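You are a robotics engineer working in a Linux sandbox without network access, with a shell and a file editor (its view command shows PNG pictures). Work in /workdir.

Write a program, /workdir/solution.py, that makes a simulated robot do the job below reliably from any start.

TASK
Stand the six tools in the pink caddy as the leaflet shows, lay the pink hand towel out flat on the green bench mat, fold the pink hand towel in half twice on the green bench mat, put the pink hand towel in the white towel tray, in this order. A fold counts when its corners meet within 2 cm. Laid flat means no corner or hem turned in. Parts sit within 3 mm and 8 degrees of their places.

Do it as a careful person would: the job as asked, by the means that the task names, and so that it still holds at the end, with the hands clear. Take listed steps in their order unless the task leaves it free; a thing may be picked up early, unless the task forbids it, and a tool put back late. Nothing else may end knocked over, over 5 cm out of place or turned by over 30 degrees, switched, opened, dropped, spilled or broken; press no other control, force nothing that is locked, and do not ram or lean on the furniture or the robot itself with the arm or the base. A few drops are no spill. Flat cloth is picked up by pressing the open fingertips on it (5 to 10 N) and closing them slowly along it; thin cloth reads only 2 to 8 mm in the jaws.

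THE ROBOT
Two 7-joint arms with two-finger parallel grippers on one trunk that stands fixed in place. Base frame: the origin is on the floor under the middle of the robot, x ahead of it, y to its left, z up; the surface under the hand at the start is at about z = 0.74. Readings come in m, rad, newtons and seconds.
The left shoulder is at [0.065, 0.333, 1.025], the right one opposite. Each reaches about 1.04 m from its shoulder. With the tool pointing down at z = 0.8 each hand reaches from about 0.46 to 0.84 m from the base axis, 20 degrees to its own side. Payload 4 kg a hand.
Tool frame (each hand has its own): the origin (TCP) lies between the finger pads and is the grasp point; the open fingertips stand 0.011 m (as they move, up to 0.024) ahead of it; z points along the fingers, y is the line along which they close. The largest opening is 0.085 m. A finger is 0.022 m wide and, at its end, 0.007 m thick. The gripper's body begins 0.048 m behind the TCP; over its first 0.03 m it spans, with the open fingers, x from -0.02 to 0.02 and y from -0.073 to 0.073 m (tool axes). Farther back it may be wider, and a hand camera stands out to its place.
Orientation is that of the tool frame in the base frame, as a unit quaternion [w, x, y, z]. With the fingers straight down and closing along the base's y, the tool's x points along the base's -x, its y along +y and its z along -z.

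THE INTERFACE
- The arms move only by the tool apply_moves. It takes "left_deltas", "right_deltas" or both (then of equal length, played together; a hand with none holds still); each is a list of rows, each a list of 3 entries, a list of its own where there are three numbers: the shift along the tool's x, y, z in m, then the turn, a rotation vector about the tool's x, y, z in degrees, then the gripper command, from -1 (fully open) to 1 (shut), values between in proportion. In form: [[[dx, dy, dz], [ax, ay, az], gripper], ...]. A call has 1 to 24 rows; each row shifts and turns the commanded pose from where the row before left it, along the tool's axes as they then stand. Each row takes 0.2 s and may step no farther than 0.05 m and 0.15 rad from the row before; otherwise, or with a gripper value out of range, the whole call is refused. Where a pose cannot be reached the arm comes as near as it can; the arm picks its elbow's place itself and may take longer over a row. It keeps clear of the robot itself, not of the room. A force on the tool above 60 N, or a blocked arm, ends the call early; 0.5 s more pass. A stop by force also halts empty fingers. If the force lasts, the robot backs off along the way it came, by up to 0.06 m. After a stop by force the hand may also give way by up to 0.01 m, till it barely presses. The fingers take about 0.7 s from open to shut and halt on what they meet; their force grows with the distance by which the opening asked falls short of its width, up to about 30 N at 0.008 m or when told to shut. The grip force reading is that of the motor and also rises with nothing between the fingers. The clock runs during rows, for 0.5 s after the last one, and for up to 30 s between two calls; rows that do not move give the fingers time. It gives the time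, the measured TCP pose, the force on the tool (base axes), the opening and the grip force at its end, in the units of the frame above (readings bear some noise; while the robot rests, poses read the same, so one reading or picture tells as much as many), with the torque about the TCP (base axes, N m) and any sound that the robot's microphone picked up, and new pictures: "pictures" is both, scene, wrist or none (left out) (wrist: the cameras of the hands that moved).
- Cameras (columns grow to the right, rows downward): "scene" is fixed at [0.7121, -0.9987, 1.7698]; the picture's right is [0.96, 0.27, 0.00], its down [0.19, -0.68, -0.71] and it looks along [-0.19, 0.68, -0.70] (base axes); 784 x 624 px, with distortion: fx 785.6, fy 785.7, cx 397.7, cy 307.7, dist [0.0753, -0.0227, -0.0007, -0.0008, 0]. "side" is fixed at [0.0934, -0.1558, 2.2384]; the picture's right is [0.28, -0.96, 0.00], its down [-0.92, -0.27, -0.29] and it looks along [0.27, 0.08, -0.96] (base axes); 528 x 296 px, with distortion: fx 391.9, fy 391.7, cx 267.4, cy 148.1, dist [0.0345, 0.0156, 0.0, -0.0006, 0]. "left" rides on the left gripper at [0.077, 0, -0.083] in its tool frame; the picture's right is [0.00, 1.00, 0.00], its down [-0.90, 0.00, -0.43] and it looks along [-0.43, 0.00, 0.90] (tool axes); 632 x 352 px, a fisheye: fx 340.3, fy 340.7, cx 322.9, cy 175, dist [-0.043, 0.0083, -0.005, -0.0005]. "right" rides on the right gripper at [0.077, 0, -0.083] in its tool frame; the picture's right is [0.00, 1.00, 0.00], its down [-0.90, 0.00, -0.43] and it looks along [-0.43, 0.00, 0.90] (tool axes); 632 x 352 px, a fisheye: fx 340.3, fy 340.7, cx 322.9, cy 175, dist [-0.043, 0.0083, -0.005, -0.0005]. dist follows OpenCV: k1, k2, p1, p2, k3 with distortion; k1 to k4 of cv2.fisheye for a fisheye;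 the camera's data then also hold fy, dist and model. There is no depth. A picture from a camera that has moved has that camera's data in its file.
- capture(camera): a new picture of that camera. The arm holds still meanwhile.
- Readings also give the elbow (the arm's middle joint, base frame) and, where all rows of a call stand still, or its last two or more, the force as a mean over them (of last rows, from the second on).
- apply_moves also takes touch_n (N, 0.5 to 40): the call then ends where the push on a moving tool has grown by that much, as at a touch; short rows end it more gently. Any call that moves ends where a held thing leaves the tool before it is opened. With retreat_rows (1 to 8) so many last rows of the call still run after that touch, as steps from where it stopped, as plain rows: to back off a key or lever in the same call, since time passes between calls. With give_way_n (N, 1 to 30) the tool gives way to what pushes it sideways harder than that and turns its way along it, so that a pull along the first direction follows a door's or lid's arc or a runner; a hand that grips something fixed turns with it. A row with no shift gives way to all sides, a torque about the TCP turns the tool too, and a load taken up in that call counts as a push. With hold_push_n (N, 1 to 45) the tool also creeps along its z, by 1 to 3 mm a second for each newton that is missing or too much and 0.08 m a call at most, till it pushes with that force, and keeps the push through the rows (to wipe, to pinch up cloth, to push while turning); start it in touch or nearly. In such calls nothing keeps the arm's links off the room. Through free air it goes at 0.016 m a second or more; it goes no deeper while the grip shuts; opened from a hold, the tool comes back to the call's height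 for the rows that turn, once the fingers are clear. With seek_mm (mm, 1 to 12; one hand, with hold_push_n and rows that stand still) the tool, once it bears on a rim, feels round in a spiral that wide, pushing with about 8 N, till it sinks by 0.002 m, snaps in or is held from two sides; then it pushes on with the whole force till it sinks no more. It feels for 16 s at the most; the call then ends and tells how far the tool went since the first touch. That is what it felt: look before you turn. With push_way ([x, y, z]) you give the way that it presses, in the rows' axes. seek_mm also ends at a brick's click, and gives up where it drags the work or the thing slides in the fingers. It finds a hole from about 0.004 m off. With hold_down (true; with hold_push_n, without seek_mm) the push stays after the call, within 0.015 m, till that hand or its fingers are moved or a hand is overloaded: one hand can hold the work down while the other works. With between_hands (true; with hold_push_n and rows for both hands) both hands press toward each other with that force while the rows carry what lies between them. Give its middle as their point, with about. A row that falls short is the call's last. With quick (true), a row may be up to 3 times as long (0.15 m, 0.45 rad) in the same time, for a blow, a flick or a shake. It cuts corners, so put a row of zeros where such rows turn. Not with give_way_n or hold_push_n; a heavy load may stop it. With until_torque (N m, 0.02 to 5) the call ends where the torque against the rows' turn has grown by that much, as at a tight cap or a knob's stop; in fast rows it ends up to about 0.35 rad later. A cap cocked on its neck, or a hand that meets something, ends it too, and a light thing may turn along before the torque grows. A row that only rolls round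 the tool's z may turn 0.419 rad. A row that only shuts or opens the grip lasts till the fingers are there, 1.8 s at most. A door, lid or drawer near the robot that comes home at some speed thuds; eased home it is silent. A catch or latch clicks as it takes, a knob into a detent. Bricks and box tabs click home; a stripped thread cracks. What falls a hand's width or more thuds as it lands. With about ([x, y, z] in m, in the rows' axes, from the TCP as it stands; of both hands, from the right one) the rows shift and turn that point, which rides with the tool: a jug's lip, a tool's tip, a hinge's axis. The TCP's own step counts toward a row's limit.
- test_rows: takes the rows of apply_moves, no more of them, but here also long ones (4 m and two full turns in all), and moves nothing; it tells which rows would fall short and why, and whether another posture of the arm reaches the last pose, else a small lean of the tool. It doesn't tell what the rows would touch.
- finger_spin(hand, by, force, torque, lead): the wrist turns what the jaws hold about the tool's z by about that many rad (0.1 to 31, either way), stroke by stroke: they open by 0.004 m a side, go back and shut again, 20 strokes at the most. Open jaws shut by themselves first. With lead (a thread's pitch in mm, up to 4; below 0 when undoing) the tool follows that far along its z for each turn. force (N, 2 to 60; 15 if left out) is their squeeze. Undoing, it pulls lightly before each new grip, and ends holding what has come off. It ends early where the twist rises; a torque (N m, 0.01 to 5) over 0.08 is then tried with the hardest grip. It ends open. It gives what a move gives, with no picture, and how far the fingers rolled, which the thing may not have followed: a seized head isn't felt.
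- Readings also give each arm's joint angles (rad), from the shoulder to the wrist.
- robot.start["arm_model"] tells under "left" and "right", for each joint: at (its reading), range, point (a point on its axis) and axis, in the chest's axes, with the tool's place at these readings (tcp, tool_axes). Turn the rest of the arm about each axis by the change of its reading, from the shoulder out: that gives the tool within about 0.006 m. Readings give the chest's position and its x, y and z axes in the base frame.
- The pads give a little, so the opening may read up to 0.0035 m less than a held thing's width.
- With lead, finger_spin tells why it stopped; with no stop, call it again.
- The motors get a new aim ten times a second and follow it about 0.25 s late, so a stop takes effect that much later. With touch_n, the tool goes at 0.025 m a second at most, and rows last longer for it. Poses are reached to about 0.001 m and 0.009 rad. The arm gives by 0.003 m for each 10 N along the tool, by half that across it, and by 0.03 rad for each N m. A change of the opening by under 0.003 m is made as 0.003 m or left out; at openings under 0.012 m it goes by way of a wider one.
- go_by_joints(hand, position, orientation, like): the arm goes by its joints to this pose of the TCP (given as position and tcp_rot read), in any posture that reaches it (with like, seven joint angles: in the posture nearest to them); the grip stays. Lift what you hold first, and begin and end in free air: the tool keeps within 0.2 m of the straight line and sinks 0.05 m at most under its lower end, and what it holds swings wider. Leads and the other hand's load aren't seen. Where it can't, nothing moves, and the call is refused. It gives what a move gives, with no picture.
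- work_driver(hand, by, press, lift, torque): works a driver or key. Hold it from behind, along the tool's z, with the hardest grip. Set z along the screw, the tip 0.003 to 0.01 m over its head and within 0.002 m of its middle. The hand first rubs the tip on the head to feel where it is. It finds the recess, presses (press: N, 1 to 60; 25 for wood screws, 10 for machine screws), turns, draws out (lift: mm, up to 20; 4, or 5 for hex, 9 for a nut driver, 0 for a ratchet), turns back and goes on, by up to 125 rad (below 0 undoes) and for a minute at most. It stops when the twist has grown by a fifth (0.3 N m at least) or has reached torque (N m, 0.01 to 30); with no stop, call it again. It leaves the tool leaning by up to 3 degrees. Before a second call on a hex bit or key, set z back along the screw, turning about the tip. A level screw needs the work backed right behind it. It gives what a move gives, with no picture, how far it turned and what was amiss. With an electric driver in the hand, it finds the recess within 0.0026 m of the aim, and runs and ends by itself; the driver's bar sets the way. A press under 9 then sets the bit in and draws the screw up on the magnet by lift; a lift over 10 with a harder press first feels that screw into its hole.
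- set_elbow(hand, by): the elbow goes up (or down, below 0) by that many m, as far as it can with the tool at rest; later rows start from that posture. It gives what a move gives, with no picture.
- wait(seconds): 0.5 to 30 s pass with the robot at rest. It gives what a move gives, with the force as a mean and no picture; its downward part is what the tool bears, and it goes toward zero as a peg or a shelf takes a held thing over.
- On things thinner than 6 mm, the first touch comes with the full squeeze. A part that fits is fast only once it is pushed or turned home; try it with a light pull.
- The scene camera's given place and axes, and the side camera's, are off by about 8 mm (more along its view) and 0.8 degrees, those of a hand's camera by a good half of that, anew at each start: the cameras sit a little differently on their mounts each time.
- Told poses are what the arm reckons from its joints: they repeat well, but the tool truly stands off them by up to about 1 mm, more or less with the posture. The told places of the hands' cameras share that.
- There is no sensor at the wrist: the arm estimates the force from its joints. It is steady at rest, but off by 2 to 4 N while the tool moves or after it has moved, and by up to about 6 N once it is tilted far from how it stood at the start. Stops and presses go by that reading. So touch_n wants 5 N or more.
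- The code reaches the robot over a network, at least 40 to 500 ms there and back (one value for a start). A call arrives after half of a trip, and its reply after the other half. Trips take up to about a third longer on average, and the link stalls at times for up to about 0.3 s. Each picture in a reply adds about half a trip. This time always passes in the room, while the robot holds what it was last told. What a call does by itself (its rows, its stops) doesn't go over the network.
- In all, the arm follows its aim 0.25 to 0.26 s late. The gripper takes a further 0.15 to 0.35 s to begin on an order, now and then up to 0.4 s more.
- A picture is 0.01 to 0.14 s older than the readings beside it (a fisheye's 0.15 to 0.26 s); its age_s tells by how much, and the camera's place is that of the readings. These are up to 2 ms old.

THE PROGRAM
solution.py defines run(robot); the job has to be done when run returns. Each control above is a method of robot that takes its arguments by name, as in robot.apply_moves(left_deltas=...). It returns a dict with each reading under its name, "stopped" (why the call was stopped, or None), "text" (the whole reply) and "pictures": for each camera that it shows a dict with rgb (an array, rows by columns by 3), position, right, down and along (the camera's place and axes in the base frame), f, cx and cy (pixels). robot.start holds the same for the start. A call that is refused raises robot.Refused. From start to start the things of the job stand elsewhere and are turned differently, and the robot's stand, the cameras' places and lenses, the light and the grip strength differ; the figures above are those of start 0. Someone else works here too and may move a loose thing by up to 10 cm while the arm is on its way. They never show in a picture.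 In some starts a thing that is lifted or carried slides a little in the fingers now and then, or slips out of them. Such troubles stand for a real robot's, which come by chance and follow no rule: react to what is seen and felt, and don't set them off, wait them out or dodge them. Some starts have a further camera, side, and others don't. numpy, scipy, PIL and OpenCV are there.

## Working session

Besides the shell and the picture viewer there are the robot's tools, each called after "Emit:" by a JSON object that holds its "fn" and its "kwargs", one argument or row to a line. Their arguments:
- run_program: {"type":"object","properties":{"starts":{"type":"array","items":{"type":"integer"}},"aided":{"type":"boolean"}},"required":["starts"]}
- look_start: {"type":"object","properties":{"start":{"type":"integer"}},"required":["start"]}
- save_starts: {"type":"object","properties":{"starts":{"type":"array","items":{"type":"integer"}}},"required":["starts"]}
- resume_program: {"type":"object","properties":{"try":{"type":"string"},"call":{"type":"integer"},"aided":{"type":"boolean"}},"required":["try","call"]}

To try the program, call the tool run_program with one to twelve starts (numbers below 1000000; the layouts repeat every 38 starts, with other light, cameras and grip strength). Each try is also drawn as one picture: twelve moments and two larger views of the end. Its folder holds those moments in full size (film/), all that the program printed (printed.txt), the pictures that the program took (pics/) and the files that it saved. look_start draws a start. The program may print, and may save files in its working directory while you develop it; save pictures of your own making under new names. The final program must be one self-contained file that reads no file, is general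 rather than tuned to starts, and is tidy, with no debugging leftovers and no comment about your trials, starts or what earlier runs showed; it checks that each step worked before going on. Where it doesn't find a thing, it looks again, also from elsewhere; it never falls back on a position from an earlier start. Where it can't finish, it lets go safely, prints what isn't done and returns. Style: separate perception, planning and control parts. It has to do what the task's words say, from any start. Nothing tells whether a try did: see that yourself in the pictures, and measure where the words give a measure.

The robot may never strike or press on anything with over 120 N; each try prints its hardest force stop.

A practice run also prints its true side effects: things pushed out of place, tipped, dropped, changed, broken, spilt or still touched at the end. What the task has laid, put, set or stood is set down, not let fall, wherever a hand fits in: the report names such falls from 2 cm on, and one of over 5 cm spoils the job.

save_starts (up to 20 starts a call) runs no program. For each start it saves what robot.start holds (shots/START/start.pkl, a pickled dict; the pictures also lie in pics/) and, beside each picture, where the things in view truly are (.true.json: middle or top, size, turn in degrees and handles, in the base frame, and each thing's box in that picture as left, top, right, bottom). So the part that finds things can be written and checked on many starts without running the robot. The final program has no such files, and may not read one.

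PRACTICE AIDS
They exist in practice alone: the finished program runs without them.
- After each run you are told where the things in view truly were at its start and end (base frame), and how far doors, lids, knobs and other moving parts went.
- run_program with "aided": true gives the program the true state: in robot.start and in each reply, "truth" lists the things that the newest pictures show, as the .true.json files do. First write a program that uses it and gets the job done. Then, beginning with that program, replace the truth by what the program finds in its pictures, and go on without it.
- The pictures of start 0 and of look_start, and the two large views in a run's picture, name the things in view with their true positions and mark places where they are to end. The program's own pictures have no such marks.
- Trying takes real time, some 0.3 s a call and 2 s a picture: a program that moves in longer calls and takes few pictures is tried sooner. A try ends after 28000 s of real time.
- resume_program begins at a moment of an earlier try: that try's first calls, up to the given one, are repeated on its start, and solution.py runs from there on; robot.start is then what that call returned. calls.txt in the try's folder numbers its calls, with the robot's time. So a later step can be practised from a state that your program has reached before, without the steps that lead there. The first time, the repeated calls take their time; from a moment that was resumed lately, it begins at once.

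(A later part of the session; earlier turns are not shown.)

```bash
cd /workdir && cat src/d_kin.py src/d_plan.py
```

```text
# ======================================================================================
# Planning
# ======================================================================================

class ArmModel:
    """Kinematics of one arm, from the model that the robot tells at the start."""

    def __init__(self, start, hand):
        model, chest = start["arm_model"][hand], np.array(start["chest position"])
        self.home = np.array(model["at"])
        self.limits = np.array(model["range"])
        self.points = np.array(model["point"]) + chest
        self.axes = unit(model["axis"])
        self.cross = [np.cross(np.eye(3), axis) for axis in self.axes]
        u, _, v = np.linalg.svd(np.array(model["tool_axes"]).T)
        self.tool = Pose(np.array(model["tcp"]) + chest, u @ v)
        self.shoulder = self.points[1]
        self.mirror = -np.sign(self.axes[0][2])

    def forward(self, q):
        """The tool's pose, and each joint's place and axis."""
        R, t = np.eye(3), np.zeros(3)
        points, axes = np.zeros((7, 3)), np.zeros((7, 3))
        for i, (angle, K) in enumerate(zip(q - self.home, self.cross)):
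            points[i], axes[i] = R @ self.points[i] + t, R @ self.axes[i]
            R = R + R @ (math.sin(angle) * K + (1 - math.cos(angle)) * K @ K)
            t = points[i] - R @ self.points[i]
        return Pose(t, R) @ self.tool, points, axes

    def refine(self, pose, q, locked=()):
        """Joint angles near q that reach the pose, or None."""
        q = np.array(q, float)
        for _ in range(25):
            now, points, axes = self.forward(q)
            error = np.r_[pose.p - now.p, 0.3 * now.R @ now.turn_to(pose)]
            if np.linalg.norm(error) < 5e-4:
                return q
            J = np.vstack([np.cross(axes, now.p - points).T, 0.3 * axes.T])
            J[:, list(locked)] = 0
            step = J.T @ np.linalg.solve(J @ J.T + 1e-4 * np.eye(6), error)
            q += step * min(1.0, 0.6 / (np.abs(step).max() + 1e-9))
        return None

    def posture(self, pose, swing=0.0):
        """The elbow-up posture for a pose (swing above 0 moves the elbow inward), or None."""
        wrist = pose.p - TCP_TO_WRIST * pose.R[:, 2] - self.shoulder
        span = np.linalg.norm(wrist)
        if not 0.245 < span < UPPER_ARM + FOREARM - 0.004:
            return None
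        bend = math.acos((span ** 2 - UPPER_ARM ** 2 - FOREARM ** 2) / (2 * UPPER_ARM * FOREARM))
        lean = math.acos(wrist[2] / span) - math.asin(FOREARM * math.sin(bend) / span)
        q = np.array([-self.mirror * math.atan2(wrist[1], wrist[0]), lean, swing, bend, 0.0,
                      max(0.4, math.pi - lean - bend), 0.0])
        now, _, axes = self.forward(q)
        x_now, x_goal = now.R[:, 0], pose.R[:, 0]
        q[6] = math.atan2(np.cross(x_now, x_goal) @ axes[6], x_now @ x_goal)
        q = self.refine(pose, q, locked=[2])
        if q is None:
            return None
        q[[4, 6]] = wrap(q[[4, 6]], 2 * math.pi)
        return q if self.joint_margin(q) > 0.03 else None

    def within_reach(self, pose):
        """The pose, drawn level toward the shoulder as far as the arm's length demands."""
        wrist = pose.p - TCP_TO_WRIST * pose.R[:, 2] - self.shoulder
        room = math.sqrt(max((UPPER_ARM + FOREARM - 0.012) ** 2 - wrist[2] ** 2, 0.0))
        return pose.shifted(unit(wrist * [1, 1, 0]) * min(0.0, room - np.linalg.norm(wrist[:2])))

    def balls(self, q):
        """Centres and radii of balls that cover the arm down to the gripper."""
        tool, points, _ = self.forward(q)
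        knots = np.array([points[1], points[3], points[5], tool.to_world([0, 0, -0.2])])
        along = np.linspace(0, 3, 19)
        centres = np.stack([np.interp(along, range(4), knots[:, k]) for k in range(3)], axis=1)
        return centres, np.interp(along, [0, 0.3, 0.7, 1, 1.3, 1.7, 2, 2.5, 3],
                                  [0.075, 0.055, 0.055, 0.075, 0.052, 0.05, 0.068, 0.052, 0.047])

    def joint_margin(self, q):
        return float(np.minimum(q - self.limits[:, 0], self.limits[:, 1] - q).min())

    def follow(self, q, poses):
        """The postures that the arm takes along straight moves through the poses, or None."""
        postures, now = [], self.forward(q)[0]
        for goal in poses:
            count = steps_between(now, goal, 0.06, 0.3)
            for i in range(count):
                q = self.refine(now.toward(goal, (i + 1) / count), q)
                if q is None or self.joint_margin(q) < 0.03:
                    return None
                postures.append(q)
            now = goal
        return postures


def steps_between(a, b, shift, turn):
    return max(1, math.ceil(np.linalg.norm(b.p - a.p) / shift), math.ceil(np.linalg.norm(a.turn_to(b)) / turn))



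# ---------------------------------------------------------------- keeping clear

AMPLE = 0.03
CEILING = BENCH_Z + SOCKET_FLOOR + max(tool.height for tool in TOOLS) + 0.025
ORIGIN = Pose(np.zeros(3))


def lowest(load, pose):
    """The height of the lowest point of a load (shapes with their poses in the hand's frame)."""
    return min((pose @ place).to_world(shape.wireframe)[:, 2].min() for shape, place in load.items())


def gap_between(shape, pose, other, other_pose):
    """The least distance between two things, up to AMPLE."""
    relative = other_pose.inverse() @ pose
    points = relative.to_world(shape.wireframe)
    low, high = other.wireframe.min(axis=0) - 0.05, other.wireframe.max(axis=0) + 0.05
    points = points[((points > low) & (points < high)).all(axis=1)]
    if not len(points):
        return AMPLE
    return min(AMPLE, other.gaps(points).min(), shape.gaps(relative.to_local(other.wireframe)).min())


class Surroundings:
    """What one arm has to keep clear of: things, furniture and the other arm."""

    def __init__(self, arm, things, other_arm, other_joints):
        self.arm, self.mat, self.things = arm, things[MAT], without(things)
        self.other_balls = other_arm.balls(other_joints)
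        self.other_hand = other_arm.forward(other_joints)[0]

    def fixed_gap(self, points, radii=0.0):
        return min((FURNITURE.gaps(self.mat.to_local(points)) - radii).min(), (ROBOT_STAND.gaps(points) - radii).min())

    def gap(self, pose, load, q=None, ignore=()):
        """The least distance from the hand and its load, and with q from the arm, to anything."""
        gaps = [AMPLE]
        for shape, place in load.items():
            gaps.append(self.fixed_gap((pose @ place).to_world(shape.wireframe)))
            gaps += [gap_between(shape, pose @ place, *thing) for thing in self.things.items() if thing[0] not in ignore]
            gaps.append(gap_between(shape, pose @ place, gripper(FULL_OPENING), self.other_hand))
        if q is not None:
            centres, radii = self.arm.balls(q)
            gaps += [self.fixed_gap(centres[4:], radii[4:]), gap_of_balls((centres, radii), self.other_balls)]
        return min(gaps)

    def leaflet_gap(self, pose, load):
        return min(LEAFLET_SPACE.gaps(self.mat.to_local((pose @ place).to_world(shape.wireframe))).min()
                   for shape, place in load.items())

    def ascent(self, pose, load, extra=0.0):
        """Poses that lead from this one up to where the hand and its load pass over everything."""
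        rise = CEILING + extra - lowest(load, pose)
        heights = np.linspace(0, rise, math.ceil(rise / 0.025) + 1)[1:] if rise > 0.005 else []
        return [self.arm.within_reach(pose.raised(height)) for height in heights]


def gap_of_balls(first, second):
    distances = np.linalg.norm(first[0][:, None] - second[0][None], axis=-1)
    return (distances - first[1][:, None] - second[1][None]).min()


@dataclass
class Route:
    """Straight moves up, a swing of the joints (or a straight move) to above the goal, straight moves down."""
    up: list
    over: Pose
    posture: np.ndarray
    down: list
    gap: float
    straight: bool


def plan_route(around, start, q, goal, load):
    """The clearest way from the start, with the joints at q, to the goal; None if there is none."""
    arm, best = around.arm, None
    for swing, extra in itertools.product((0.0, 0.5, -0.5), (0.0, 0.04, 0.1)):
        up, down = around.ascent(start, load, extra), ([goal] + around.ascent(goal, load, extra))[::-1]
        lifted, posture = [q] + (arm.follow(q, up) or []), arm.posture(down[0], swing)
        if posture is None or arm.follow(posture, down[1:]) is None:
            continue
        count = math.ceil(np.abs(posture - lifted[-1]).max() / 0.15) + 2
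        gap = AMPLE
        for q_now in np.linspace(lifted[-1], posture, count)[1:]:
            pose = arm.forward(q_now)[0]
            gap = min(gap, around.gap(pose, load, q_now), lowest(load, pose) - BENCH_Z - 0.05,
                      max(around.leaflet_gap(pose, load), 0.0) + 0.008)
        if best is None or gap > best.gap + 0.003:
            best = Route(up, down[0], posture, down[1:], gap, np.abs(posture - lifted[-1]).max() < 0.25)
        if gap > 0.012:
            break
    return best


def plan_look(around, target, yaw, height, pitch=0.0):
    """A hand pose from which its camera sees the target from so high, clear of the fingers."""
    load = {gripper(FULL_OPENING): ORIGIN}
    toward_middle = unit(around.mat.p + [-0.1, 0.1, 0] - at_height(target, BENCH_Z))
    for retreat, lean in itertools.product((0.0, 0.04, 0.08, 0.14, 0.22), (0, 10, -10, 20)):
        R = hand_axes(yaw, pitch + lean)
        ray = R @ rot("y", -17) @ UP
        pose = Pose(at_height(target, BENCH_Z) + ray * height / ray[2] - R @ CAMERA_ON_HAND + retreat * toward_middle, R)
        pose = pose.raised(max(0.0, CEILING - lowest(load, pose)))
        q = around.arm.posture(pose)
        if q is not None and around.arm.joint_margin(q) > 0.1 and q[3] > 0.3:
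            if min(around.gap(pose, load, q), around.leaflet_gap(pose, load) + 0.01) > 0.02:
                return pose
    return None


# ---------------------------------------------------------------- gripping and standing tools

PLAY = 0.014
BEST_MERIT = 0.02


@dataclass
class Grip:
    """The hand's turn and pitch against a tool, and how far from its foot the fingertips end."""
    turn: float
    pitch: float
    height: float

    def on(self, tool, pose):
        """The hand's pose for this grip, and the width between the pads."""
        R = hand_axes(self.turn, self.pitch)
        across = next(solid for solid in tool.solids if solid.z1 > self.height).section @ R[:2, 1]
        width = np.ptp(across)
        tips = np.array([[x, y, fingertip_reach(width)] for x in (-0.011, 0.011) for y in (-width / 2, width / 2)])
        hand = pose @ Pose(R[:, 1] * (across.max() + across.min()) / 2 + UP * (self.height - (tips @ R[2]).min()), R)
        return hand.raised(max(0.0, BENCH_Z + 0.001 - hand.to_world(tips)[:, 2].min())), width


def approach_merit(around, pose, opening, plumb, watched, carried=None):
    """How good it is to come down to this pose: room on the way, and a free view of the watched points.

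    The last stretch, as long as plumb, has to be straight down. None if the pose will not do.
    """
    arm, hand = around.arm, gripper(opening)
    q = arm.posture(pose)
    if q is None or arm.joint_margin(q) < 0.12 or pose.R[2, 2] > -0.25:
        return None
    if np.linalg.norm(arm.within_reach(pose.raised(plumb)).p[:2] - pose.p[:2]) > 1e-4:
        return None
    low_things = [shape for shape in around.things if not isinstance(shape, Tool)]
    behind_fingers = pose.to_world(hand.wireframe[hand.wireframe[:, 2] < -0.02])
    gap = around.gap(pose, {hand: ORIGIN}, q, ignore=low_things)
    if min([gap, behind_fingers[:, 2].min() - BENCH_Z - 0.003]
           + [gap_between(hand, pose, shape, around.things[shape]) for shape in low_things]) < 0.0015:
        return None
    load = {hand: ORIGIN, **(carried or {})}
    way = around.ascent(pose, load, 0.01)
    gap = min([gap] + [around.gap(step, load, ignore=low_things) for step in way[:5]])
    if gap < 0.0015 or arm.follow(q, way) is None:
        return None
    seen = in_sight(watched, pose.raised(plumb).to_world(CAMERA_ON_HAND), without(around.things, *low_things)).mean()
    return min(gap, 0.012) + 0.008 * seen + 0.2 * min(around.leaflet_gap(pose, {hand: ORIGIN}), 0.0)


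def picking_merit(around, tool, pose, grip):
    hand, width = grip.on(tool, pose)
    body = pose.to_world(np.outer(np.linspace(0.4, 1.0, 6), UP * tool.height))
    return approach_merit(around, hand, width + PLAY, 0.03, body)


def seat_in_caddy(tool, caddy, turn):
    return socket(tool, CADDY, caddy) @ Pose(np.zeros(3), rot("z", turn))


def seating_merit(around, tool, held, width, turn):
    seat = seat_in_caddy(tool, around.things[CADDY], turn)
    rim = socket(tool, CADDY, around.things[CADDY]).to_world(at_height(tool.hole, CADDY.height - SOCKET_FLOOR))
    return approach_merit(around, seat @ held.inverse(), width + PLAY, CADDY.height + 0.008, rim, {tool: held})


def plan_seating(around, tool, pose):
    """The grip that serves best both to pick the tool and to stand it in the caddy, and its turn there."""
    best, most = None, -np.inf
    for tilt in range(0 if stands(pose) else 32, 65, 8):
        if most > 2 * BEST_MERIT - 0.0004 * tilt - 0.002:
            break
        seatings = {}
        flats = tool.flats if stands(pose) else [tool.lying_flat]
        for flat, side, pitch in itertools.product(flats, (0, 180), {tilt, -tilt}):
            grip = Grip(flat + side, pitch, tool.grip_height)
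            hand, width = grip.on(tool, pose)
            picking = picking_merit(around, tool, pose, grip)
            for turn in range(0, 360, tool.symmetry) if picking is not None else ():
                key = ((grip.turn + turn) % 360, pitch)
                if key not in seatings:
                    seatings[key] = seating_merit(around, tool, hand.inverse() @ pose, width, turn)
                if seatings[key] is not None:
                    twist = abs(wrap(seat_in_caddy(tool, around.things[CADDY], turn).yaw - pose.yaw)) * stands(pose)
                    merit = picking + seatings[key] - 0.0004 * tilt - 0.00001 * twist
                    if merit > most:
                        best, most = (grip, turn), merit
    return best


def free_spots(things, count):
    """Places on the mat and beside it that are farthest from all things, the freest first."""
    chart = Chart(things[MAT].p[:2] + [-0.13, -0.1], things[MAT].p[:2] + [0.12, 0.5], 0.01)
    room = np.min([off_footprint(shape, pose, chart.xy) if stands(pose)
                   else np.linalg.norm(chart.xy - pose.to_world(UP * shape.height / 2)[:2], axis=-1) - shape.height / 2
                   for shape, pose in without(things).items()], axis=0)
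    spots = []
    while len(spots) < count and room.max() > 0.03:
        spots.append(chart.xy[np.unravel_index(room.argmax(), room.shape)])
        room[np.linalg.norm(chart.xy - spots[-1], axis=-1) < 0.06] = 0
    return spots


def plan_relay(around, tool, pose):
    """For a tool that cannot go to the caddy from where it is: a grip, and a better place to set it down."""
    if stands(pose):
        grips = [Grip(flat + side, pitch, tool.grip_height) for pitch in (0, 16, -16, 32, -32)
                 for flat in tool.flats for side in (0, 180)]
    else:
        grips = [Grip(tool.lying_flat + side, sign * tilt, 0.2 * tool.height) for tilt in (90, 100, 80, 110, 70, 120)
                 for side in (0, 180) for sign in (1, -1)]
    merits = [picking_merit(around, tool, pose, grip) for grip in grips]
    grips = [grip for grip, merit in sorted(((g, m) for g, m in zip(grips, merits) if m is not None),
                                            key=lambda pair: -round(pair[1], 3))][:3]
    for spot in free_spots({**around.things, MAT: around.mat}, 6) if grips else ():
        toward_robot = heading(around.arm.shoulder[:2] - spot)
        for turn in (0, 30, -30, 60, -60, 90, -90, 120, -120):
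            bearing = toward_robot + turn
            rest = (upright(spot, BENCH_Z, bearing) if stands(pose)
                    else lying(tool, spot - direction(bearing) * tool.height / 2, bearing))
            if min(gap_between(tool, rest, *thing) for thing in around.things.items()) < 0.012:
                continue
            grip = next((grip for grip in grips if picking_merit(around, tool, rest, grip) is not None), None)
            if grip and plan_seating(around, tool, rest):
                return grip, rest
    return None
```

```bash
cd /workdir && cat src/e_rig.py src/e_tools.py src/f_run.py dev/hooks.py
```

```text
# ======================================================================================
# Control
# ======================================================================================


class Rig:
    """The robot's readings, moves and cameras."""

    def __init__(self, robot):
        self.robot, self.readings = robot, robot.start
        self.arms = {hand: ArmModel(robot.start, hand) for hand in HANDS}
        self.opening = {hand: self.width(hand) if self.width(hand) > 0.03 else 0.0 for hand in HANDS}
        self.mount_errors, self.greys = {}, {}

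    def pose(self, hand):
        w, x, y, z = self.readings[f"{hand}_tcp_rot"]
        return Pose(self.readings[f"{hand}_position"], Rotation.from_quat([x, y, z, w]).as_matrix())

    def joints(self, hand):
        return np.array(self.readings[f"{hand}_joint angles"])

    def width(self, hand):
        return self.readings[f"{hand}_gripper_width"]

    def force(self, hand):
        return np.array(self.readings[f"{hand}_contact_force"])

    def view(self, camera, picture):
        view = View(picture, self.mount_errors.get(camera), self.greys.get(camera))
        self.greys.setdefault(camera, view.grey)
        if camera in HANDS:
            fingers = gripper(self.width(camera)).solids[:6]
            view.blank_out(fingers, self.pose(camera), 3 if camera in self.mount_errors else 16)
        return view

    def look(self, camera):
        return self.view(camera, self.robot.capture(camera=camera)["pictures"][camera])

    def call(self, control, **arguments):
        """Runs one of the robot's controls. True if it ran to its end."""
        try:
            self.readings = getattr(self.robot, control)(**arguments)
        except self.robot.Refused as refusal:
            raise Setback(f"a move was refused: {refusal}")
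        return not self.readings["stopped"]

    def glide(self, paths, opening=None, step=0.035, rows=1, rest=0, **guards):
        """Moves the hands straight from pose to pose, the fingers going evenly to the opening.

        Each stretch takes at least so many rows; rest rows follow. True if nothing stopped it.
        """
        trail = {hand: [self.pose(hand)] for hand in paths}
        for goals in zip(*paths.values()):
            starts = [trail[hand][-1] for hand in paths]
            count = max([rows] + [steps_between(a, b, step, 0.14) for a, b in zip(starts, goals)])
            for hand, a, b in zip(paths, starts, goals):
                trail[hand] += [a.toward(b, (k + 1) / count) for k in range(count)]
        deltas = {}
        for hand, poses in trail.items():
            last = self.opening[hand] if opening is None else opening
            widths = np.r_[np.linspace(self.opening[hand], last, len(poses))[1:], [last] * rest]
            poses = poses + poses[-1:] * rest
            deltas[f"{hand}_deltas"] = [
                [a.to_local(b.p).tolist(), np.degrees(a.turn_to(b)).tolist(), float(np.clip(1 - 2 * w / FULL_OPENING, -1, 1))]
                for a, b, w in zip(poses, poses[1:], widths)]
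            self.opening[hand] = last
        total = len(next(iter(deltas.values())))
        return all(self.call("apply_moves", **{key: value[k:k + 24] for key, value in deltas.items()}, **guards)
                   for k in range(0, total, 24))

    def set_fingers(self, hands, opening, rows=1, rest=1, **guards):
        return self.glide({hand: [self.pose(hand)] for hand in hands}, opening, rows=rows, rest=rest, **guards)

    def settle(self, hand, goal):
        """Goes to a near pose, and takes out what is left of the error."""
        for _ in range(3):
            if not self.glide({hand: [goal]}, step=0.015, rest=1):
                return False
            now = self.pose(hand)
            if np.linalg.norm(now.p - goal.p) + 0.08 * np.linalg.norm(now.turn_to(goal)) < 0.0004:
                break
        return True

    def swing(self, hand, pose, posture):
        x, y, z, w = Rotation.from_matrix(pose.R).as_quat().tolist()
        return self.call("go_by_joints", hand=hand, position=pose.p.tolist(), orientation=[w, x, y, z],
                         like=posture.tolist())


def other(hand):
    return HANDS[1 - HANDS.index(hand)]


class Bench:
    """What is known of the things on the bench, and moves that keep clear of them."""

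    def __init__(self, rig):
        self.rig, self.things, self.held = rig, {}, {hand: {} for hand in HANDS}

    def around(self, hand, *ignored):
        things = {shape: pose for shape, pose in self.things.items() if shape not in ignored}
        return Surroundings(self.rig.arms[hand], things, self.rig.arms[other(hand)], self.rig.joints(other(hand)))

    def load(self, hand):
        return {gripper(max(self.rig.opening[hand], self.rig.width(hand))): ORIGIN, **self.held[hand]}

    def travel(self, hand, goal):
        """Takes the hand to a pose by way of the free air above the things."""
        rig = self.rig
        route = plan_route(self.around(hand), rig.pose(hand), rig.joints(hand), goal, self.load(hand))
        if route is None or route.gap < 0.002:
            raise Setback(f"the {hand} hand has no clear way")
        if route.straight:
            arrived = rig.glide({hand: route.up + [route.over] + route.down})
        else:
            arrived = ((not route.up or rig.glide({hand: route.up})) and rig.swing(hand, route.over, route.posture)
                       and (not route.down or rig.glide({hand: route.down})))
        if not arrived or np.linalg.norm(rig.pose(hand).p - goal.p) > 0.01:
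            raise Setback(f"the {hand} hand was stopped on its way")

    def rise(self, hand):
        way = self.around(hand).ascent(self.rig.pose(hand), self.load(hand))
        if way:
            self.rig.glide({hand: way})

    def look_at(self, hand, target, yaw, height, pitch=0.0):
        """A view of the target, or None where the hand cannot get to such a place."""
        pose = plan_look(self.around(hand), target, yaw, height, pitch)
        if pose is None:
            return None
        if not self.held[hand] and self.rig.opening[hand] < FULL_OPENING:
            self.rise(hand)
            self.rig.set_fingers([hand], FULL_OPENING, rest=0)
        self.travel(hand, pose)
        return self.rig.look(hand)

    def look_round(self, hand, target, yaws, height):
        views = [self.look_at(hand, target, yaw, height) for yaw in yaws]
        return [view for view in views if view is not None]

    def park(self, hand):
        """Takes the hand up and to its own side."""
        side = 1 if hand == "left" else -1
        for x, y in itertools.product((-0.08, 0.0, 0.08), (0.33, 0.25)):
            pose = Pose(self.things[MAT].p + [x, side * y, 0.3], hand_axes(180, 10))
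            pose = self.rig.arms[hand].within_reach(pose)
            if self.rig.arms[hand].posture(pose) is not None:
                return self.travel(hand, pose)

    def search(self, hand, finder, targets, what):
        """Looks from one place after another till the finder finds its thing in the view."""
        for target, yaw in targets:
            view = self.look_at(hand, target, yaw, 0.42, 12)
            found = None if view is None else finder(view)
            if found is not None:
                return found
        raise Setback(f"the {what} was not found")

    def find_mat(self):
        """Finds the mat, which also places the furniture, and the towel that lies on it."""
        rig = self.rig
        views = [rig.view(camera, picture) for camera, picture in rig.robot.start["pictures"].items()]
        mat = find_mat(views)
        for hand in HANDS if mat is None else ():
            rig.glide({hand: [rig.pose(hand).raised(0.06) @ Pose(np.zeros(3), rot("y", 15))]})
            views += [rig.look(hand), rig.look("scene")]
            mat = find_mat(views)
        if mat is None:
            raise Setback("the mat was not found")
        self.things[MAT] = mat
        outline = towel_outline(views, mat, BENCH_Z + 0.015)
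        if outline is not None:
            self.things.update([heap_of(outline)])


# ---------------------------------------------------------------- filling the caddy


class CaddyJob:
    """Stands the tools in the caddy, with the left hand."""

    hand = "left"

    def __init__(self, bench):
        self.bench, self.rig, self.things = bench, bench.rig, bench.things
        self.seated = []

    # Finding the things

    def places_to_look(self):
        mat = self.things[MAT].p
        return [(mat + [x, y, 0], yaw) for x, y, yaw in
                [(0, 0.33, 180), (-0.1, 0.33, 90), (0.1, 0.33, 150), (-0.1, 0.1, 180), (0, 0.48, 90), (0.05, -0.1, 180)]]

    def find_holders(self):
        def both(view):
            found = {shape: find_holder(shape, [view], without(self.things, *TOOLS) | {MAT: self.things[MAT]})
                     for shape in missing}
            self.things.update({shape: pose for shape, pose in found.items() if pose is not None})
            missing[:] = [shape for shape, pose in found.items() if pose is None]
            return None if missing else True

        missing = [CADDY, BOARD]
        self.bench.search(self.hand, both, self.places_to_look(), "caddy or the board")
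        self.things.update({tool: socket(tool, CADDY, self.things[CADDY]) for tool in self.seated})

    def calibrate(self):
        """Finds how the hand's camera sits, from views of the caddy from three sides."""
        for height in (0.25, 0.29):
            views = self.bench.look_round(self.hand, self.things[CADDY].p, (180, 100, 20), height)
            error, poses, fit = calibrate(views, self.things, [CADDY, MAT])
            if len(views) > 1 and fit.share > 0.5:
                self.rig.mount_errors[self.hand] = error
                self.things.update(poses)
                return
            self.find_holders()
        raise Setback("the hand's camera could not be set against the caddy")

    def find_tools(self):
        """Finds the board and all tools that are not yet in the caddy."""
        missing = [tool for tool in TOOLS if tool not in self.seated]
        for tool in missing:
            self.things.pop(tool, None)
        middles = [self.things[BOARD].p, self.things[CADDY].p] + [place for place, _ in self.places_to_look()[:4]]
        for k, middle in enumerate(middles):
            views = self.bench.look_round(self.hand, middle, (20, 100, 180)[::1 if k % 2 == 0 else -1], 0.33)
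            if k == 0:
                board = find_holder(BOARD, views, self.things)
                self.things[BOARD] = self.things[BOARD] if board is None else board
            for tool in list(missing):
                pose = find_tool(tool, views, self.things)
                if pose is not None:
                    self.things[tool] = pose
                    missing.remove(tool)
            if not missing:
                return
        raise Setback(f"the {missing[0].name} was not found")

    def still_there(self, shape, view, exact=True):
        """Checks in the view that a thing has not been moved, and refines its pose where the view allows."""
        hand = self.rig.pose(self.hand)
        things = self.things | {tool: hand @ held for tool, held in self.bench.held[self.hand].items()}
        pose, fit = track(shape, self.things[shape], [view], things, leeway=(0.002, 0.002, 0.1 if shape in TOOLS else 0.02))
        if fit.expected < 30:
            return True
        if exact and fit.share > 0.4:
            self.things[shape] = pose
        return fit.share > (0.25 if exact else 0.08)

    # Handling one tool

    def pick(self, tool, grip):
        bench, rig, hand = self.bench, self.rig, self.hand
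        goal, width = grip.on(tool, self.things[tool])
        view = bench.look_at(hand, self.things[tool].to_world(UP * tool.height / 2), wrap(goal.yaw + 180), 0.27)
        if view is not None and not all(self.still_there(shape, view, shape is tool) for shape in (BOARD, *TOOLS)):
            raise Setback("something has been moved")
        goal = grip.on(tool, self.things[tool])[0]
        top = self.things[tool].to_world(tool.wireframe)[:, 2].max()
        above = top + 0.012 - lowest({gripper(width + PLAY): ORIGIN}, goal)
        rig.set_fingers([hand], width + PLAY, rest=0)
        bench.travel(hand, rig.arms[hand].within_reach(goal.raised(above)))
        if not self.still_there(tool, rig.look(hand)):
            raise Setback(f"the {tool.name} has been moved")
        goal = grip.on(tool, self.things[tool])[0]
        rig.settle(hand, rig.arms[hand].within_reach(goal.raised(above)))
        rig.glide({hand: [goal]}, step=0.005, touch_n=9)
        if rig.pose(hand).p[2] - goal.p[2] > 0.003:
            raise Setback(f"the fingers met something above the {tool.name}")
        rig.set_fingers([hand], max(0.0, width - 0.01), rows=5, rest=2)
        if not width - 0.0037 < rig.width(hand) < width + 0.0015 or rig.width(hand) < 0.0005:
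            rig.set_fingers([hand], width + PLAY)
            raise Setback(f"the {tool.name} is not rightly between the pads")
        pose = self.things.pop(tool)
        bench.held[hand][tool] = Pose(rig.pose(hand).p, goal.R).inverse() @ pose.shifted(
            goal.R[:, 1] * (goal.R[:, 1] @ (rig.pose(hand).p - goal.p)))
        self.grip_width = rig.width(hand)
        rig.glide({hand: [rig.pose(hand).raised(0.03)]}, step=0.012)

    def look_at_load(self, tool):
        """Checks that the tool is still in the hand, and finds how it sits there. Gives the view."""
        if self.rig.width(self.hand) < self.grip_width - 0.002:
            raise Setback(f"the {tool.name} has slipped out")
        view, held = self.rig.look(self.hand), self.bench.held[self.hand]
        pose, fit = find_held(tool, held[tool], self.rig.pose(self.hand), view)
        if fit.share > 0.35:
            held[tool] = pose
        return view

    def release(self, tool):
        bench, rig, hand = self.bench, self.rig, self.hand
        self.things[tool] = rig.pose(hand) @ bench.held[hand].pop(tool)
        rig.set_fingers([hand], self.grip_width + PLAY, rows=3)
        bench.rise(hand)

    def seat(self, tool, turn):
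        """Stands the held tool in its socket."""
        bench, rig, hand = self.bench, self.rig, self.hand
        depth = CADDY.height - SOCKET_FLOOR

        def goal(height):
            return seat_in_caddy(tool, self.things[CADDY], turn).raised(height) @ bench.held[hand][tool].inverse()

        def foot_height():
            return (rig.pose(hand) @ bench.held[hand][tool]).p[2] - BENCH_Z - SOCKET_FLOOR

        for _ in range(3):
            bench.travel(hand, bench.around(hand).ascent(goal(depth), bench.load(hand))[-1])
            if not self.still_there(CADDY, self.look_at_load(tool)):
                self.find_holders()
                continue
            bench.travel(hand, goal(depth + 0.012))
            if not self.still_there(CADDY, self.look_at_load(tool)):
                continue
            rig.settle(hand, goal(depth + 0.004))
            rig.glide({hand: [goal(-0.002)]}, step=0.004, touch_n=8)
            if foot_height() > depth - 0.005:
                down = rig.pose(hand).R.T @ -UP
                rig.set_fingers([hand], None, rows=4, rest=0, hold_push_n=12, seek_mm=4, push_way=down.tolist())
            if 0.003 < foot_height() < depth - 0.003:
                rig.glide({hand: [rig.pose(hand).raised(-foot_height() - 0.002)]}, step=0.004, touch_n=20)
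            if foot_height() < 0.008:
                return self.release(tool)
            rig.glide({hand: [rig.pose(hand).raised(depth + 0.012 - foot_height())]}, step=0.01)
        raise Setback(f"the {tool.name} does not go into its socket")

    def set_down(self, tool, rest):
        """Sets the held tool down on the bench."""
        bench, rig, hand = self.bench, self.rig, self.hand
        goal = rest @ bench.held[hand][tool].inverse()
        bench.travel(hand, goal.raised(0.015))
        rig.glide({hand: [goal.raised(-0.003)]}, step=0.003, touch_n=6)
        self.release(tool)

    def stands_in_caddy(self, tool):
        """Looks whether the tool stands on the floor of its socket."""
        self.rig.set_fingers([self.hand], FULL_OPENING, rest=2)
        view = self.rig.look(self.hand)
        self.things[tool] = socket(tool, CADDY, self.things[CADDY])
        return self.still_there(tool, view)

    def stand(self, tool):
        trouble = None
        for _ in range(6):
            try:
                if trouble:
                    self.start_afresh(tool)
                trouble = None
                around = self.bench.around(self.hand, tool)
                plan = plan_seating(around, tool, self.things[tool])
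                if plan is None:
                    relay = plan_relay(around, tool, self.things[tool])
                    if relay is None:
                        raise Setback(f"the {tool.name} cannot be gripped where it is")
                    self.pick(tool, relay[0])
                    self.set_down(tool, relay[1])
                    continue
                self.pick(tool, plan[0])
                self.seat(tool, plan[1])
                if self.stands_in_caddy(tool):
                    return self.seated.append(tool)
                raise Setback(f"the {tool.name} does not stand in its socket")
            except Setback as setback:
                trouble = setback
                print("SETBACK", setback)
        raise trouble

    def start_afresh(self, tool):
        self.bench.held[self.hand].clear()
        self.bench.rise(self.hand)
        self.find_holders()
        self.find_tools()

    def run(self):
        self.bench.park(other(self.hand))
        self.find_holders()
        self.calibrate()
        self.find_tools()
        for tool in TOOLS:
            self.stand(tool)


def run(robot):
    bench = Bench(Rig(robot))
    bench.find_mat()
    CaddyJob(bench).run()


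# ---- development logging
import time as _time
_LOG = open("log.txt", "a"); _T = {}; _t0 = _time.time(); _RIG = []
np.set_printoptions(precision=4, suppress=True, linewidth=200)
def log(*a):
    print(f"{_RIG[0].readings['time'] if _RIG else 0:6.1f} {_time.time()-_t0:5.0f}", *a, file=_LOG, flush=True)
def _note(r):
    for x in r.get("truth") or []: _T[x["name"]] = x
_NAMES = {"caddy": "manicure caddy", "parts board": "left manicure caddy parts board"}
def _tr(shape):
    x = _T.get(_NAMES.get(shape.name, shape.name))
    return "" if not x or "centre" not in x else f"TRUE {x['centre']} yaw {x.get('yaw')} tilt {x.get('tilt')} z {x.get('foot_top_z')}"
def _ps(P): return "None" if P is None else f"{P.p} yaw {P.yaw:.1f} z {P.R[:,2].round(3)}"
def _wrap(owner, name, after=None, before=None):
    f = owner[name] if isinstance(owner, dict) else getattr(owner, name)
    def g(*a, **k):
        if before: before(*a, **k)
        r = f(*a, **k)
        if after: after(r, *a, **k)
        return r
    if isinstance(owner, dict): owner[name] = g
    else: setattr(owner, name, g)
_N = [0]
def _called(r, rig, control, **k):
    L = rig.readings; _note(L); _N[0] += 1
    hands = [h for h in HANDS if h + "_deltas" in k or k.get("hand") == h]
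    n = max([len(v) for kk, v in k.items() if kk.endswith("_deltas")] or [0])
    g = {kk: v for kk, v in k.items() if kk in ("touch_n", "hold_push_n", "seek_mm", "quick")}
    extra = [l[:200] for l in L["text"].split("\n") if l and not l.startswith(("left_", "right_", "time", "chest", "left joints", "right joints", "stops so", "hardest"))]
    log(f"  #{_N[0]} {control[:5]} {n or ''} {g or ''}", *[f"| {h[0]} {L[h+'_position']} F={L[h+'_contact_force']} w={L[h+'_gripper_width']} gf={L[h+'_finger_force']}" for h in hands], L["stopped"] or "", extra or "")
_wrap(Rig, "call", _called)
def _init(r, rig, robot):
    _RIG[:] = [rig]; _note(robot.start); cap = robot.capture
    def capture(**k):
        x = cap(**k); _note(x); _N[0] += 1; log(f"  #{_N[0]} capture", k["camera"]); return x
    try: robot.capture = capture
    except Exception as e: log("no capture hook", e)
_wrap(Rig, "__init__", _init)
G = globals()
_QUIET = [0]
def _loud(name, after):
    def before(*a, **k): _QUIET[0] += 1
    def aft(r, *a, **k): _QUIET[0] -= 1; after(r, *a, **k)
    _wrap(G, name, aft, before)
_loud("find_holder", lambda r, sh, *a: log("find", sh.name, _ps(r), _tr(sh)))
_loud("find_tool", lambda r, sh, *a: log("find", sh.name, _ps(r), _tr(sh)))
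_wrap(G, "find_mat", lambda r, *a: log("mat", _ps(r)))
_wrap(G, "find_tray", lambda r, *a: log("tray", _ps(r), _T.get("towel tray")))
_wrap(G, "track", lambda r, sh, *a, **k: _QUIET[0] or log("track", sh.name, r[1].met, "/", r[1].expected, (r[1].values * 1000).round(1), _ps(r[0]), _tr(sh)))
_wrap(G, "calibrate", lambda r, *a, **k: log("calibrate", (r[2].values * 1000).round(1), r[2].met, "/", r[2].expected))
_wrap(G, "find_held", lambda r, tool, held, hand, view: log("held", tool.name, r[1].met, "/", r[1].expected, "change", ((r[0].p - held.p) * 1000).round(1), np.degrees(held.turn_to(r[0])).round(1), "now", r[0].p, "world", _ps(hand @ r[0]), "centre", (hand @ r[0]).to_world(UP * tool.height / 2), _tr(tool)))
_wrap(G, "plan_seating", lambda r, a, tool, pose: log("plan", tool.name, r))
_wrap(G, "plan_relay", lambda r, a, tool, pose: log("relay", tool.name, r and (r[0], _ps(r[1]))))
_wrap(G, "plan_route", lambda r, *a: (r is None or r.gap < 0.012) and log("route gap", r and r.gap))
def _sb(self, *a): Exception.__init__(self, *a); log("SETBACK", *a)
Setback.__init__ = _sb
```

Emit:
{"fn": "run_program", "kwargs": {
  "starts": [0,1,10,24],
  "aided": true
}}

```text
start 0: the program crashed; ended at 375 s after 156 calls; force stops 0; side effects: none; picture: runs/006_start0/film.png
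truly, at the start (base frame, m): manicure caddy middle [0.533, 0.343, 0.76], turned -109.0 degrees; almond oil bottle middle [0.381, 0.247, 0.784], turned -99.0 degrees; shine block middle [0.368, 0.167, 0.789], turned -99.0 degrees; glass nail file middle [0.375, 0.206, 0.806], turned -99.0 degrees; dusting brush middle [0.293, 0.296, 0.789], turned 137.0 degrees; corrector pen middle [0.39, 0.287, 0.8], turned -99.0 degrees; balm stick middle [0.395, 0.327, 0.781], turned -99.0 degrees; pink hand towel middle [0.462, -0.126, 0.759], its own corners [[0.44, -0.096, 0.743], [0.394, -0.217, 0.743], [0.635, -0.175, 0.743], [0.504, 0.025, 0.745]], 44% lying open; green bench mat top [0.488, -0.07, 0.74], turned -90.0 degrees; towel tray top [0.527, -0.32, 0.744], turned -100.0 degrees; left manicure caddy parts board middle [0.385, 0.267, 0.752], turned -99.0 degrees; white towel tray middle [0.527, -0.32, 0.755], turned -100.0 degrees
truly, at the end (base frame, m): manicure caddy middle [0.533, 0.343, 0.76], turned -109.0 degrees; almond oil bottle middle [0.565, 0.433, 0.792], turned -109.0 degrees; shine block middle [0.368, 0.167, 0.789], turned -100.0 degrees; glass nail file middle [0.374, 0.206, 0.806], turned -99.0 degrees; dusting brush middle [0.293, 0.296, 0.789], turned 137.0 degrees; corrector pen middle [0.389, 0.287, 0.8], turned -99.0 degrees; balm stick middle [0.394, 0.327, 0.781], turned -99.0 degrees; pink hand towel middle [0.462, -0.126, 0.759], its own corners [[0.44, -0.096, 0.743], [0.394, -0.217, 0.743], [0.635, -0.175, 0.743], [0.504, 0.025, 0.745]], 44% lying open; green bench mat top [0.488, -0.07, 0.74], turned -90.0 degrees; towel tray top [0.527, -0.32, 0.744], turned -100.0 degrees; left manicure caddy parts board middle [0.385, 0.267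, 0.752], turned -99.0 degrees; white towel tray middle [0.527, -0.32, 0.755], turned -100.0 degrees
SETBACK the shine block is not rightly between the pads
SETBACK the shine block is not rightly between the pads
SETBACK the shine block is not rightly between the pads
SETBACK the shine block is not rightly between the pads
SETBACK the shine block is not rightly between the pads
SETBACK the shine block is not rightly between the pads
Traceback (most recent call last):
  File "solution.py", line 1508, in run
    CaddyJob(bench).run()
    ~~~~~~~~~~~~~~~~~~~^^
  File "solution.py", line 1502, in run
    self.stand(tool)
    ~~~~~~~~~~^^^^^^
  File "solution.py", line 1488, in stand
    raise trouble
  File "solution.py", line 1480, in stand
    self.pick(tool, plan[0])
    ~~~~~~~~~^^^^^^^^^^^^^^^
  File "solution.py", line 1395, in pick
    raise Setback(f"the {tool.name} is not rightly between the pads")
<run_path>.Setback: the shine block is not rightly between the pads

start 1: the program crashed; ended at 406 s after 155 calls; force stops 0; side effects: none; picture: runs/006_start1/film.png
truly, at the start (base frame, m): manicure caddy middle [0.704, 0.212, 0.76], turned -62.0 degrees; almond oil bottle middle [0.503, 0.072, 0.78], turned 151.0 degrees; shine block middle [0.565, 0.293, 0.785], turned -59.0 degrees; glass nail file middle [0.508, 0.148, 0.806], turned -90.0 degrees; dusting brush middle [0.449, 0.173, 0.789], turned 29.0 degrees; corrector pen middle [0.509, 0.23, 0.8], turned -90.0 degrees; balm stick middle [0.508, 0.27, 0.781], turned -90.0 degrees; pink hand towel middle [0.581, -0.135, 0.756], its own corners [[0.567, -0.107, 0.743], [0.521, -0.209, 0.743], [0.729, -0.183, 0.743], [0.679, 0.009, 0.745]], 47% lying open; green bench mat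 top [0.638, -0.12, 0.74], turned -90.0 degrees; towel tray top [0.624, -0.375, 0.744], turned -110.0 degrees; left manicure caddy parts board middle [0.508, 0.21, 0.752], turned -90.0 degrees; white towel tray middle [0.624, -0.375, 0.755], turned -110.0 degrees
truly, at the end (base frame, m): manicure caddy middle [0.704, 0.212, 0.76], turned -62.0 degrees; almond oil bottle middle [0.659, 0.296, 0.792], turned 149.0 degrees; shine block middle [0.566, 0.292, 0.785], turned -59.0 degrees; glass nail file middle [0.508, 0.148, 0.806], turned -90.0 degrees; dusting brush middle [0.449, 0.173, 0.789], turned 29.0 degrees; corrector pen middle [0.509, 0.23, 0.8], turned -90.0 degrees; balm stick middle [0.508, 0.27, 0.781], turned -90.0 degrees; pink hand towel middle [0.581, -0.135, 0.756], its own corners [[0.567, -0.107, 0.743], [0.521, -0.209, 0.743], [0.729, -0.183, 0.743], [0.679, 0.009, 0.745]], 47% lying open; green bench mat top [0.638, -0.12, 0.74], turned -90.0 degrees; towel tray top [0.624, -0.375, 0.744], turned -110.0 degrees; left manicure caddy parts board middle [0.508, 0.21, 0.752], turned -90.0 degrees; white towel tray middle [0.624, -0.375, 0.755], turned -110.0 degrees
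SETBACK the shine block is not rightly between the pads
SETBACK the shine block is not rightly between the pads
SETBACK the shine block is not rightly between the pads
SETBACK the shine block is not rightly between the pads
SETBACK the shine block is not rightly between the pads
SETBACK the shine block is not rightly between the pads
Traceback (most recent call last):
  File "solution.py", line 1508, in run
    CaddyJob(bench).run()
    ~~~~~~~~~~~~~~~~~~~^^
  File "solution.py", line 1502, in run
    self.stand(tool)
    ~~~~~~~~~~^^^^^^
  File "solution.py", line 1488, in stand
    raise trouble
  File "solution.py", line 1480, in stand
    self.pick(tool, plan[0])
    ~~~~~~~~~^^^^^^^^^^^^^^^
  File "solution.py", line 1395, in pick
    raise Setback(f"the {tool.name} is not rightly between the pads")
<run_path>.Setback: the shine block is not rightly between the pads

start 10: the program crashed; ended at 304 s after 110 calls; force stops 0; side effects: none; picture: runs/006_start10/film.png
truly, at the start (base frame, m): manicure caddy middle [0.561, 0.396, 0.76], turned -105.0 degrees; almond oil bottle middle [0.338, 0.382, 0.753], turned -105.0 degrees; shine block middle [0.435, 0.205, 0.789], turned -91.0 degrees; glass nail file middle [0.435, 0.245, 0.806], turned -90.0 degrees; dusting brush middle [0.437, 0.41, 0.793], turned -91.0 degrees; corrector pen middle [0.437, 0.327, 0.8], turned -90.0 degrees; balm stick middle [0.437, 0.367, 0.781], turned -90.0 degrees; pink hand towel middle [0.464, -0.031, 0.756], its own corners [[0.452, 0.0, 0.743], [0.395, -0.101, 0.743], [0.597, -0.092, 0.743], [0.571, 0.104, 0.745]], 43% lying open; green bench mat top [0.538, -0.02, 0.74], turned -90.0 degrees; towel tray top [0.472, -0.375, 0.744], turned -80.0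 degrees; left manicure caddy parts board middle [0.436, 0.307, 0.752], turned -91.0 degrees
truly, at the end (base frame, m): manicure caddy middle [0.56, 0.397, 0.76], turned -104.0 degrees; almond oil bottle middle [0.584, 0.488, 0.792], turned -172.0 degrees; shine block middle [0.435, 0.205, 0.789], turned -91.0 degrees; glass nail file middle [0.435, 0.245, 0.806], turned -90.0 degrees; dusting brush middle [0.437, 0.41, 0.793], turned -91.0 degrees; corrector pen middle [0.437, 0.327, 0.8], turned -90.0 degrees; balm stick middle [0.437, 0.367, 0.781], turned -90.0 degrees; pink hand towel middle [0.464, -0.031, 0.756], its own corners [[0.452, 0.0, 0.743], [0.395, -0.101, 0.743], [0.597, -0.092, 0.743], [0.571, 0.104, 0.745]], 43% lying open; green bench mat top [0.538, -0.02, 0.74], turned -90.0 degrees; towel tray top [0.472, -0.375, 0.744], turned -80.0 degrees; left manicure caddy parts board middle [0.436, 0.307, 0.752], turned -91.0 degrees; white towel tray middle [0.472, -0.375, 0.755], turned -80.0 degrees
SETBACK the almond oil bottle does not go into its socket
SETBACK the almond oil bottle cannot be gripped where it is
SETBACK the almond oil bottle cannot be gripped where it is
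SETBACK the almond oil bottle cannot be gripped where it is
SETBACK the almond oil bottle cannot be gripped where it is
Traceback (most recent call last):
  File "solution.py", line 1508, in run
    CaddyJob(bench).run()
    ~~~~~~~~~~~~~~~~~~~^^
  File "solution.py", line 1502, in run
    self.stand(tool)
    ~~~~~~~~~~^^^^^^
  File "solution.py", line 1488, in stand
    raise trouble
  File "solution.py", line 1476, in stand
    raise Setback(f"the {tool.name} cannot be gripped where it is")
<run_path>.Setback: the almond oil bottle cannot be gripped where it is

start 24: the program crashed; ended at 437 s after 166 calls; force stops 0; side effects: none; picture: runs/006_start24/film.png
truly, at the start (base frame, m): manicure caddy middle [0.573, 0.343, 0.76], turned 90.0 degrees; almond oil bottle middle [0.352, 0.248, 0.78], turned 87.0 degrees; shine block middle [0.413, 0.123, 0.789], turned -94.0 degrees; glass nail file middle [0.416, 0.163, 0.806], turned -94.0 degrees; dusting brush middle [0.466, 0.127, 0.789], turned -142.0 degrees; corrector pen middle [0.423, 0.245, 0.8], turned -94.0 degrees; balm stick middle [0.424, 0.285, 0.781], turned -94.0 degrees; pink hand towel middle [0.46, -0.14, 0.759], its own corners [[0.454, -0.104, 0.743], [0.386, -0.21, 0.743], [0.575, -0.218, 0.759], [0.589, -0.026, 0.744]], 40% lying open; green bench mat top [0.538, -0.12, 0.74], turned -90.0 degrees; towel tray top [0.507, -0.337, 0.744], turned -84.0 degrees; left manicure caddy parts board middle [0.42, 0.225, 0.752], turned -94.0 degrees; white towel tray middle [0.507, -0.337, 0.755], turned -84.0 degrees; manicure caddy leaflet middle [0.875, -0.037, 0.873], turned -74.0 degrees
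truly, at the end (base frame, m): manicure caddy middle [0.573, 0.343, 0.76], turned 89.0 degrees; almond oil bottle middle [0.571, 0.249, 0.792], turned 86.0 degrees; shine block middle [0.413, 0.124, 0.789], turned -94.0 degrees; glass nail file middle [0.416, 0.163, 0.806], turned -94.0 degrees; dusting brush middle [0.466, 0.127, 0.789], turned -142.0 degrees; corrector pen middle [0.423, 0.245, 0.8], turned -94.0 degrees; balm stick middle [0.424, 0.285, 0.781], turned -94.0 degrees; pink hand towel middle [0.46, -0.14, 0.759], its own corners [[0.454, -0.104, 0.743], [0.386, -0.21, 0.743], [0.575, -0.218, 0.759], [0.589, -0.026, 0.744]], 40% lying open; green bench mat top [0.538, -0.12, 0.74], turned -90.0 degrees; towel tray top [0.507, -0.337, 0.744], turned -84.0 degrees; left manicure caddy parts board middle [0.42, 0.225, 0.752], turned -94.0 degrees; white towel tray middle [0.507, -0.337, 0.755], turned -84.0 degrees
SETBACK the shine block is not rightly between the pads
SETBACK the shine block is not rightly between the pads
SETBACK the shine block is not rightly between the pads
SETBACK the shine block is not rightly between the pads
SETBACK the shine block is not rightly between the pads
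SETBACK the shine block is not rightly between the pads
Traceback (most recent call last):
  File "solution.py", line 1508, in run
    CaddyJob(bench).run()
    ~~~~~~~~~~~~~~~~~~~^^
  File "solution.py", line 1502, in run
    self.stand(tool)
    ~~~~~~~~~~^^^^^^
  File "solution.py", line 1488, in stand
    raise trouble
  File "solution.py", line 1480, in stand
    self.pick(tool, plan[0])
    ~~~~~~~~~^^^^^^^^^^^^^^^
  File "solution.py", line 1395, in pick
    raise Setback(f"the {tool.name} is not rightly between the pads")
<run_path>.Setback: the shine block is not rightly between the pads
```

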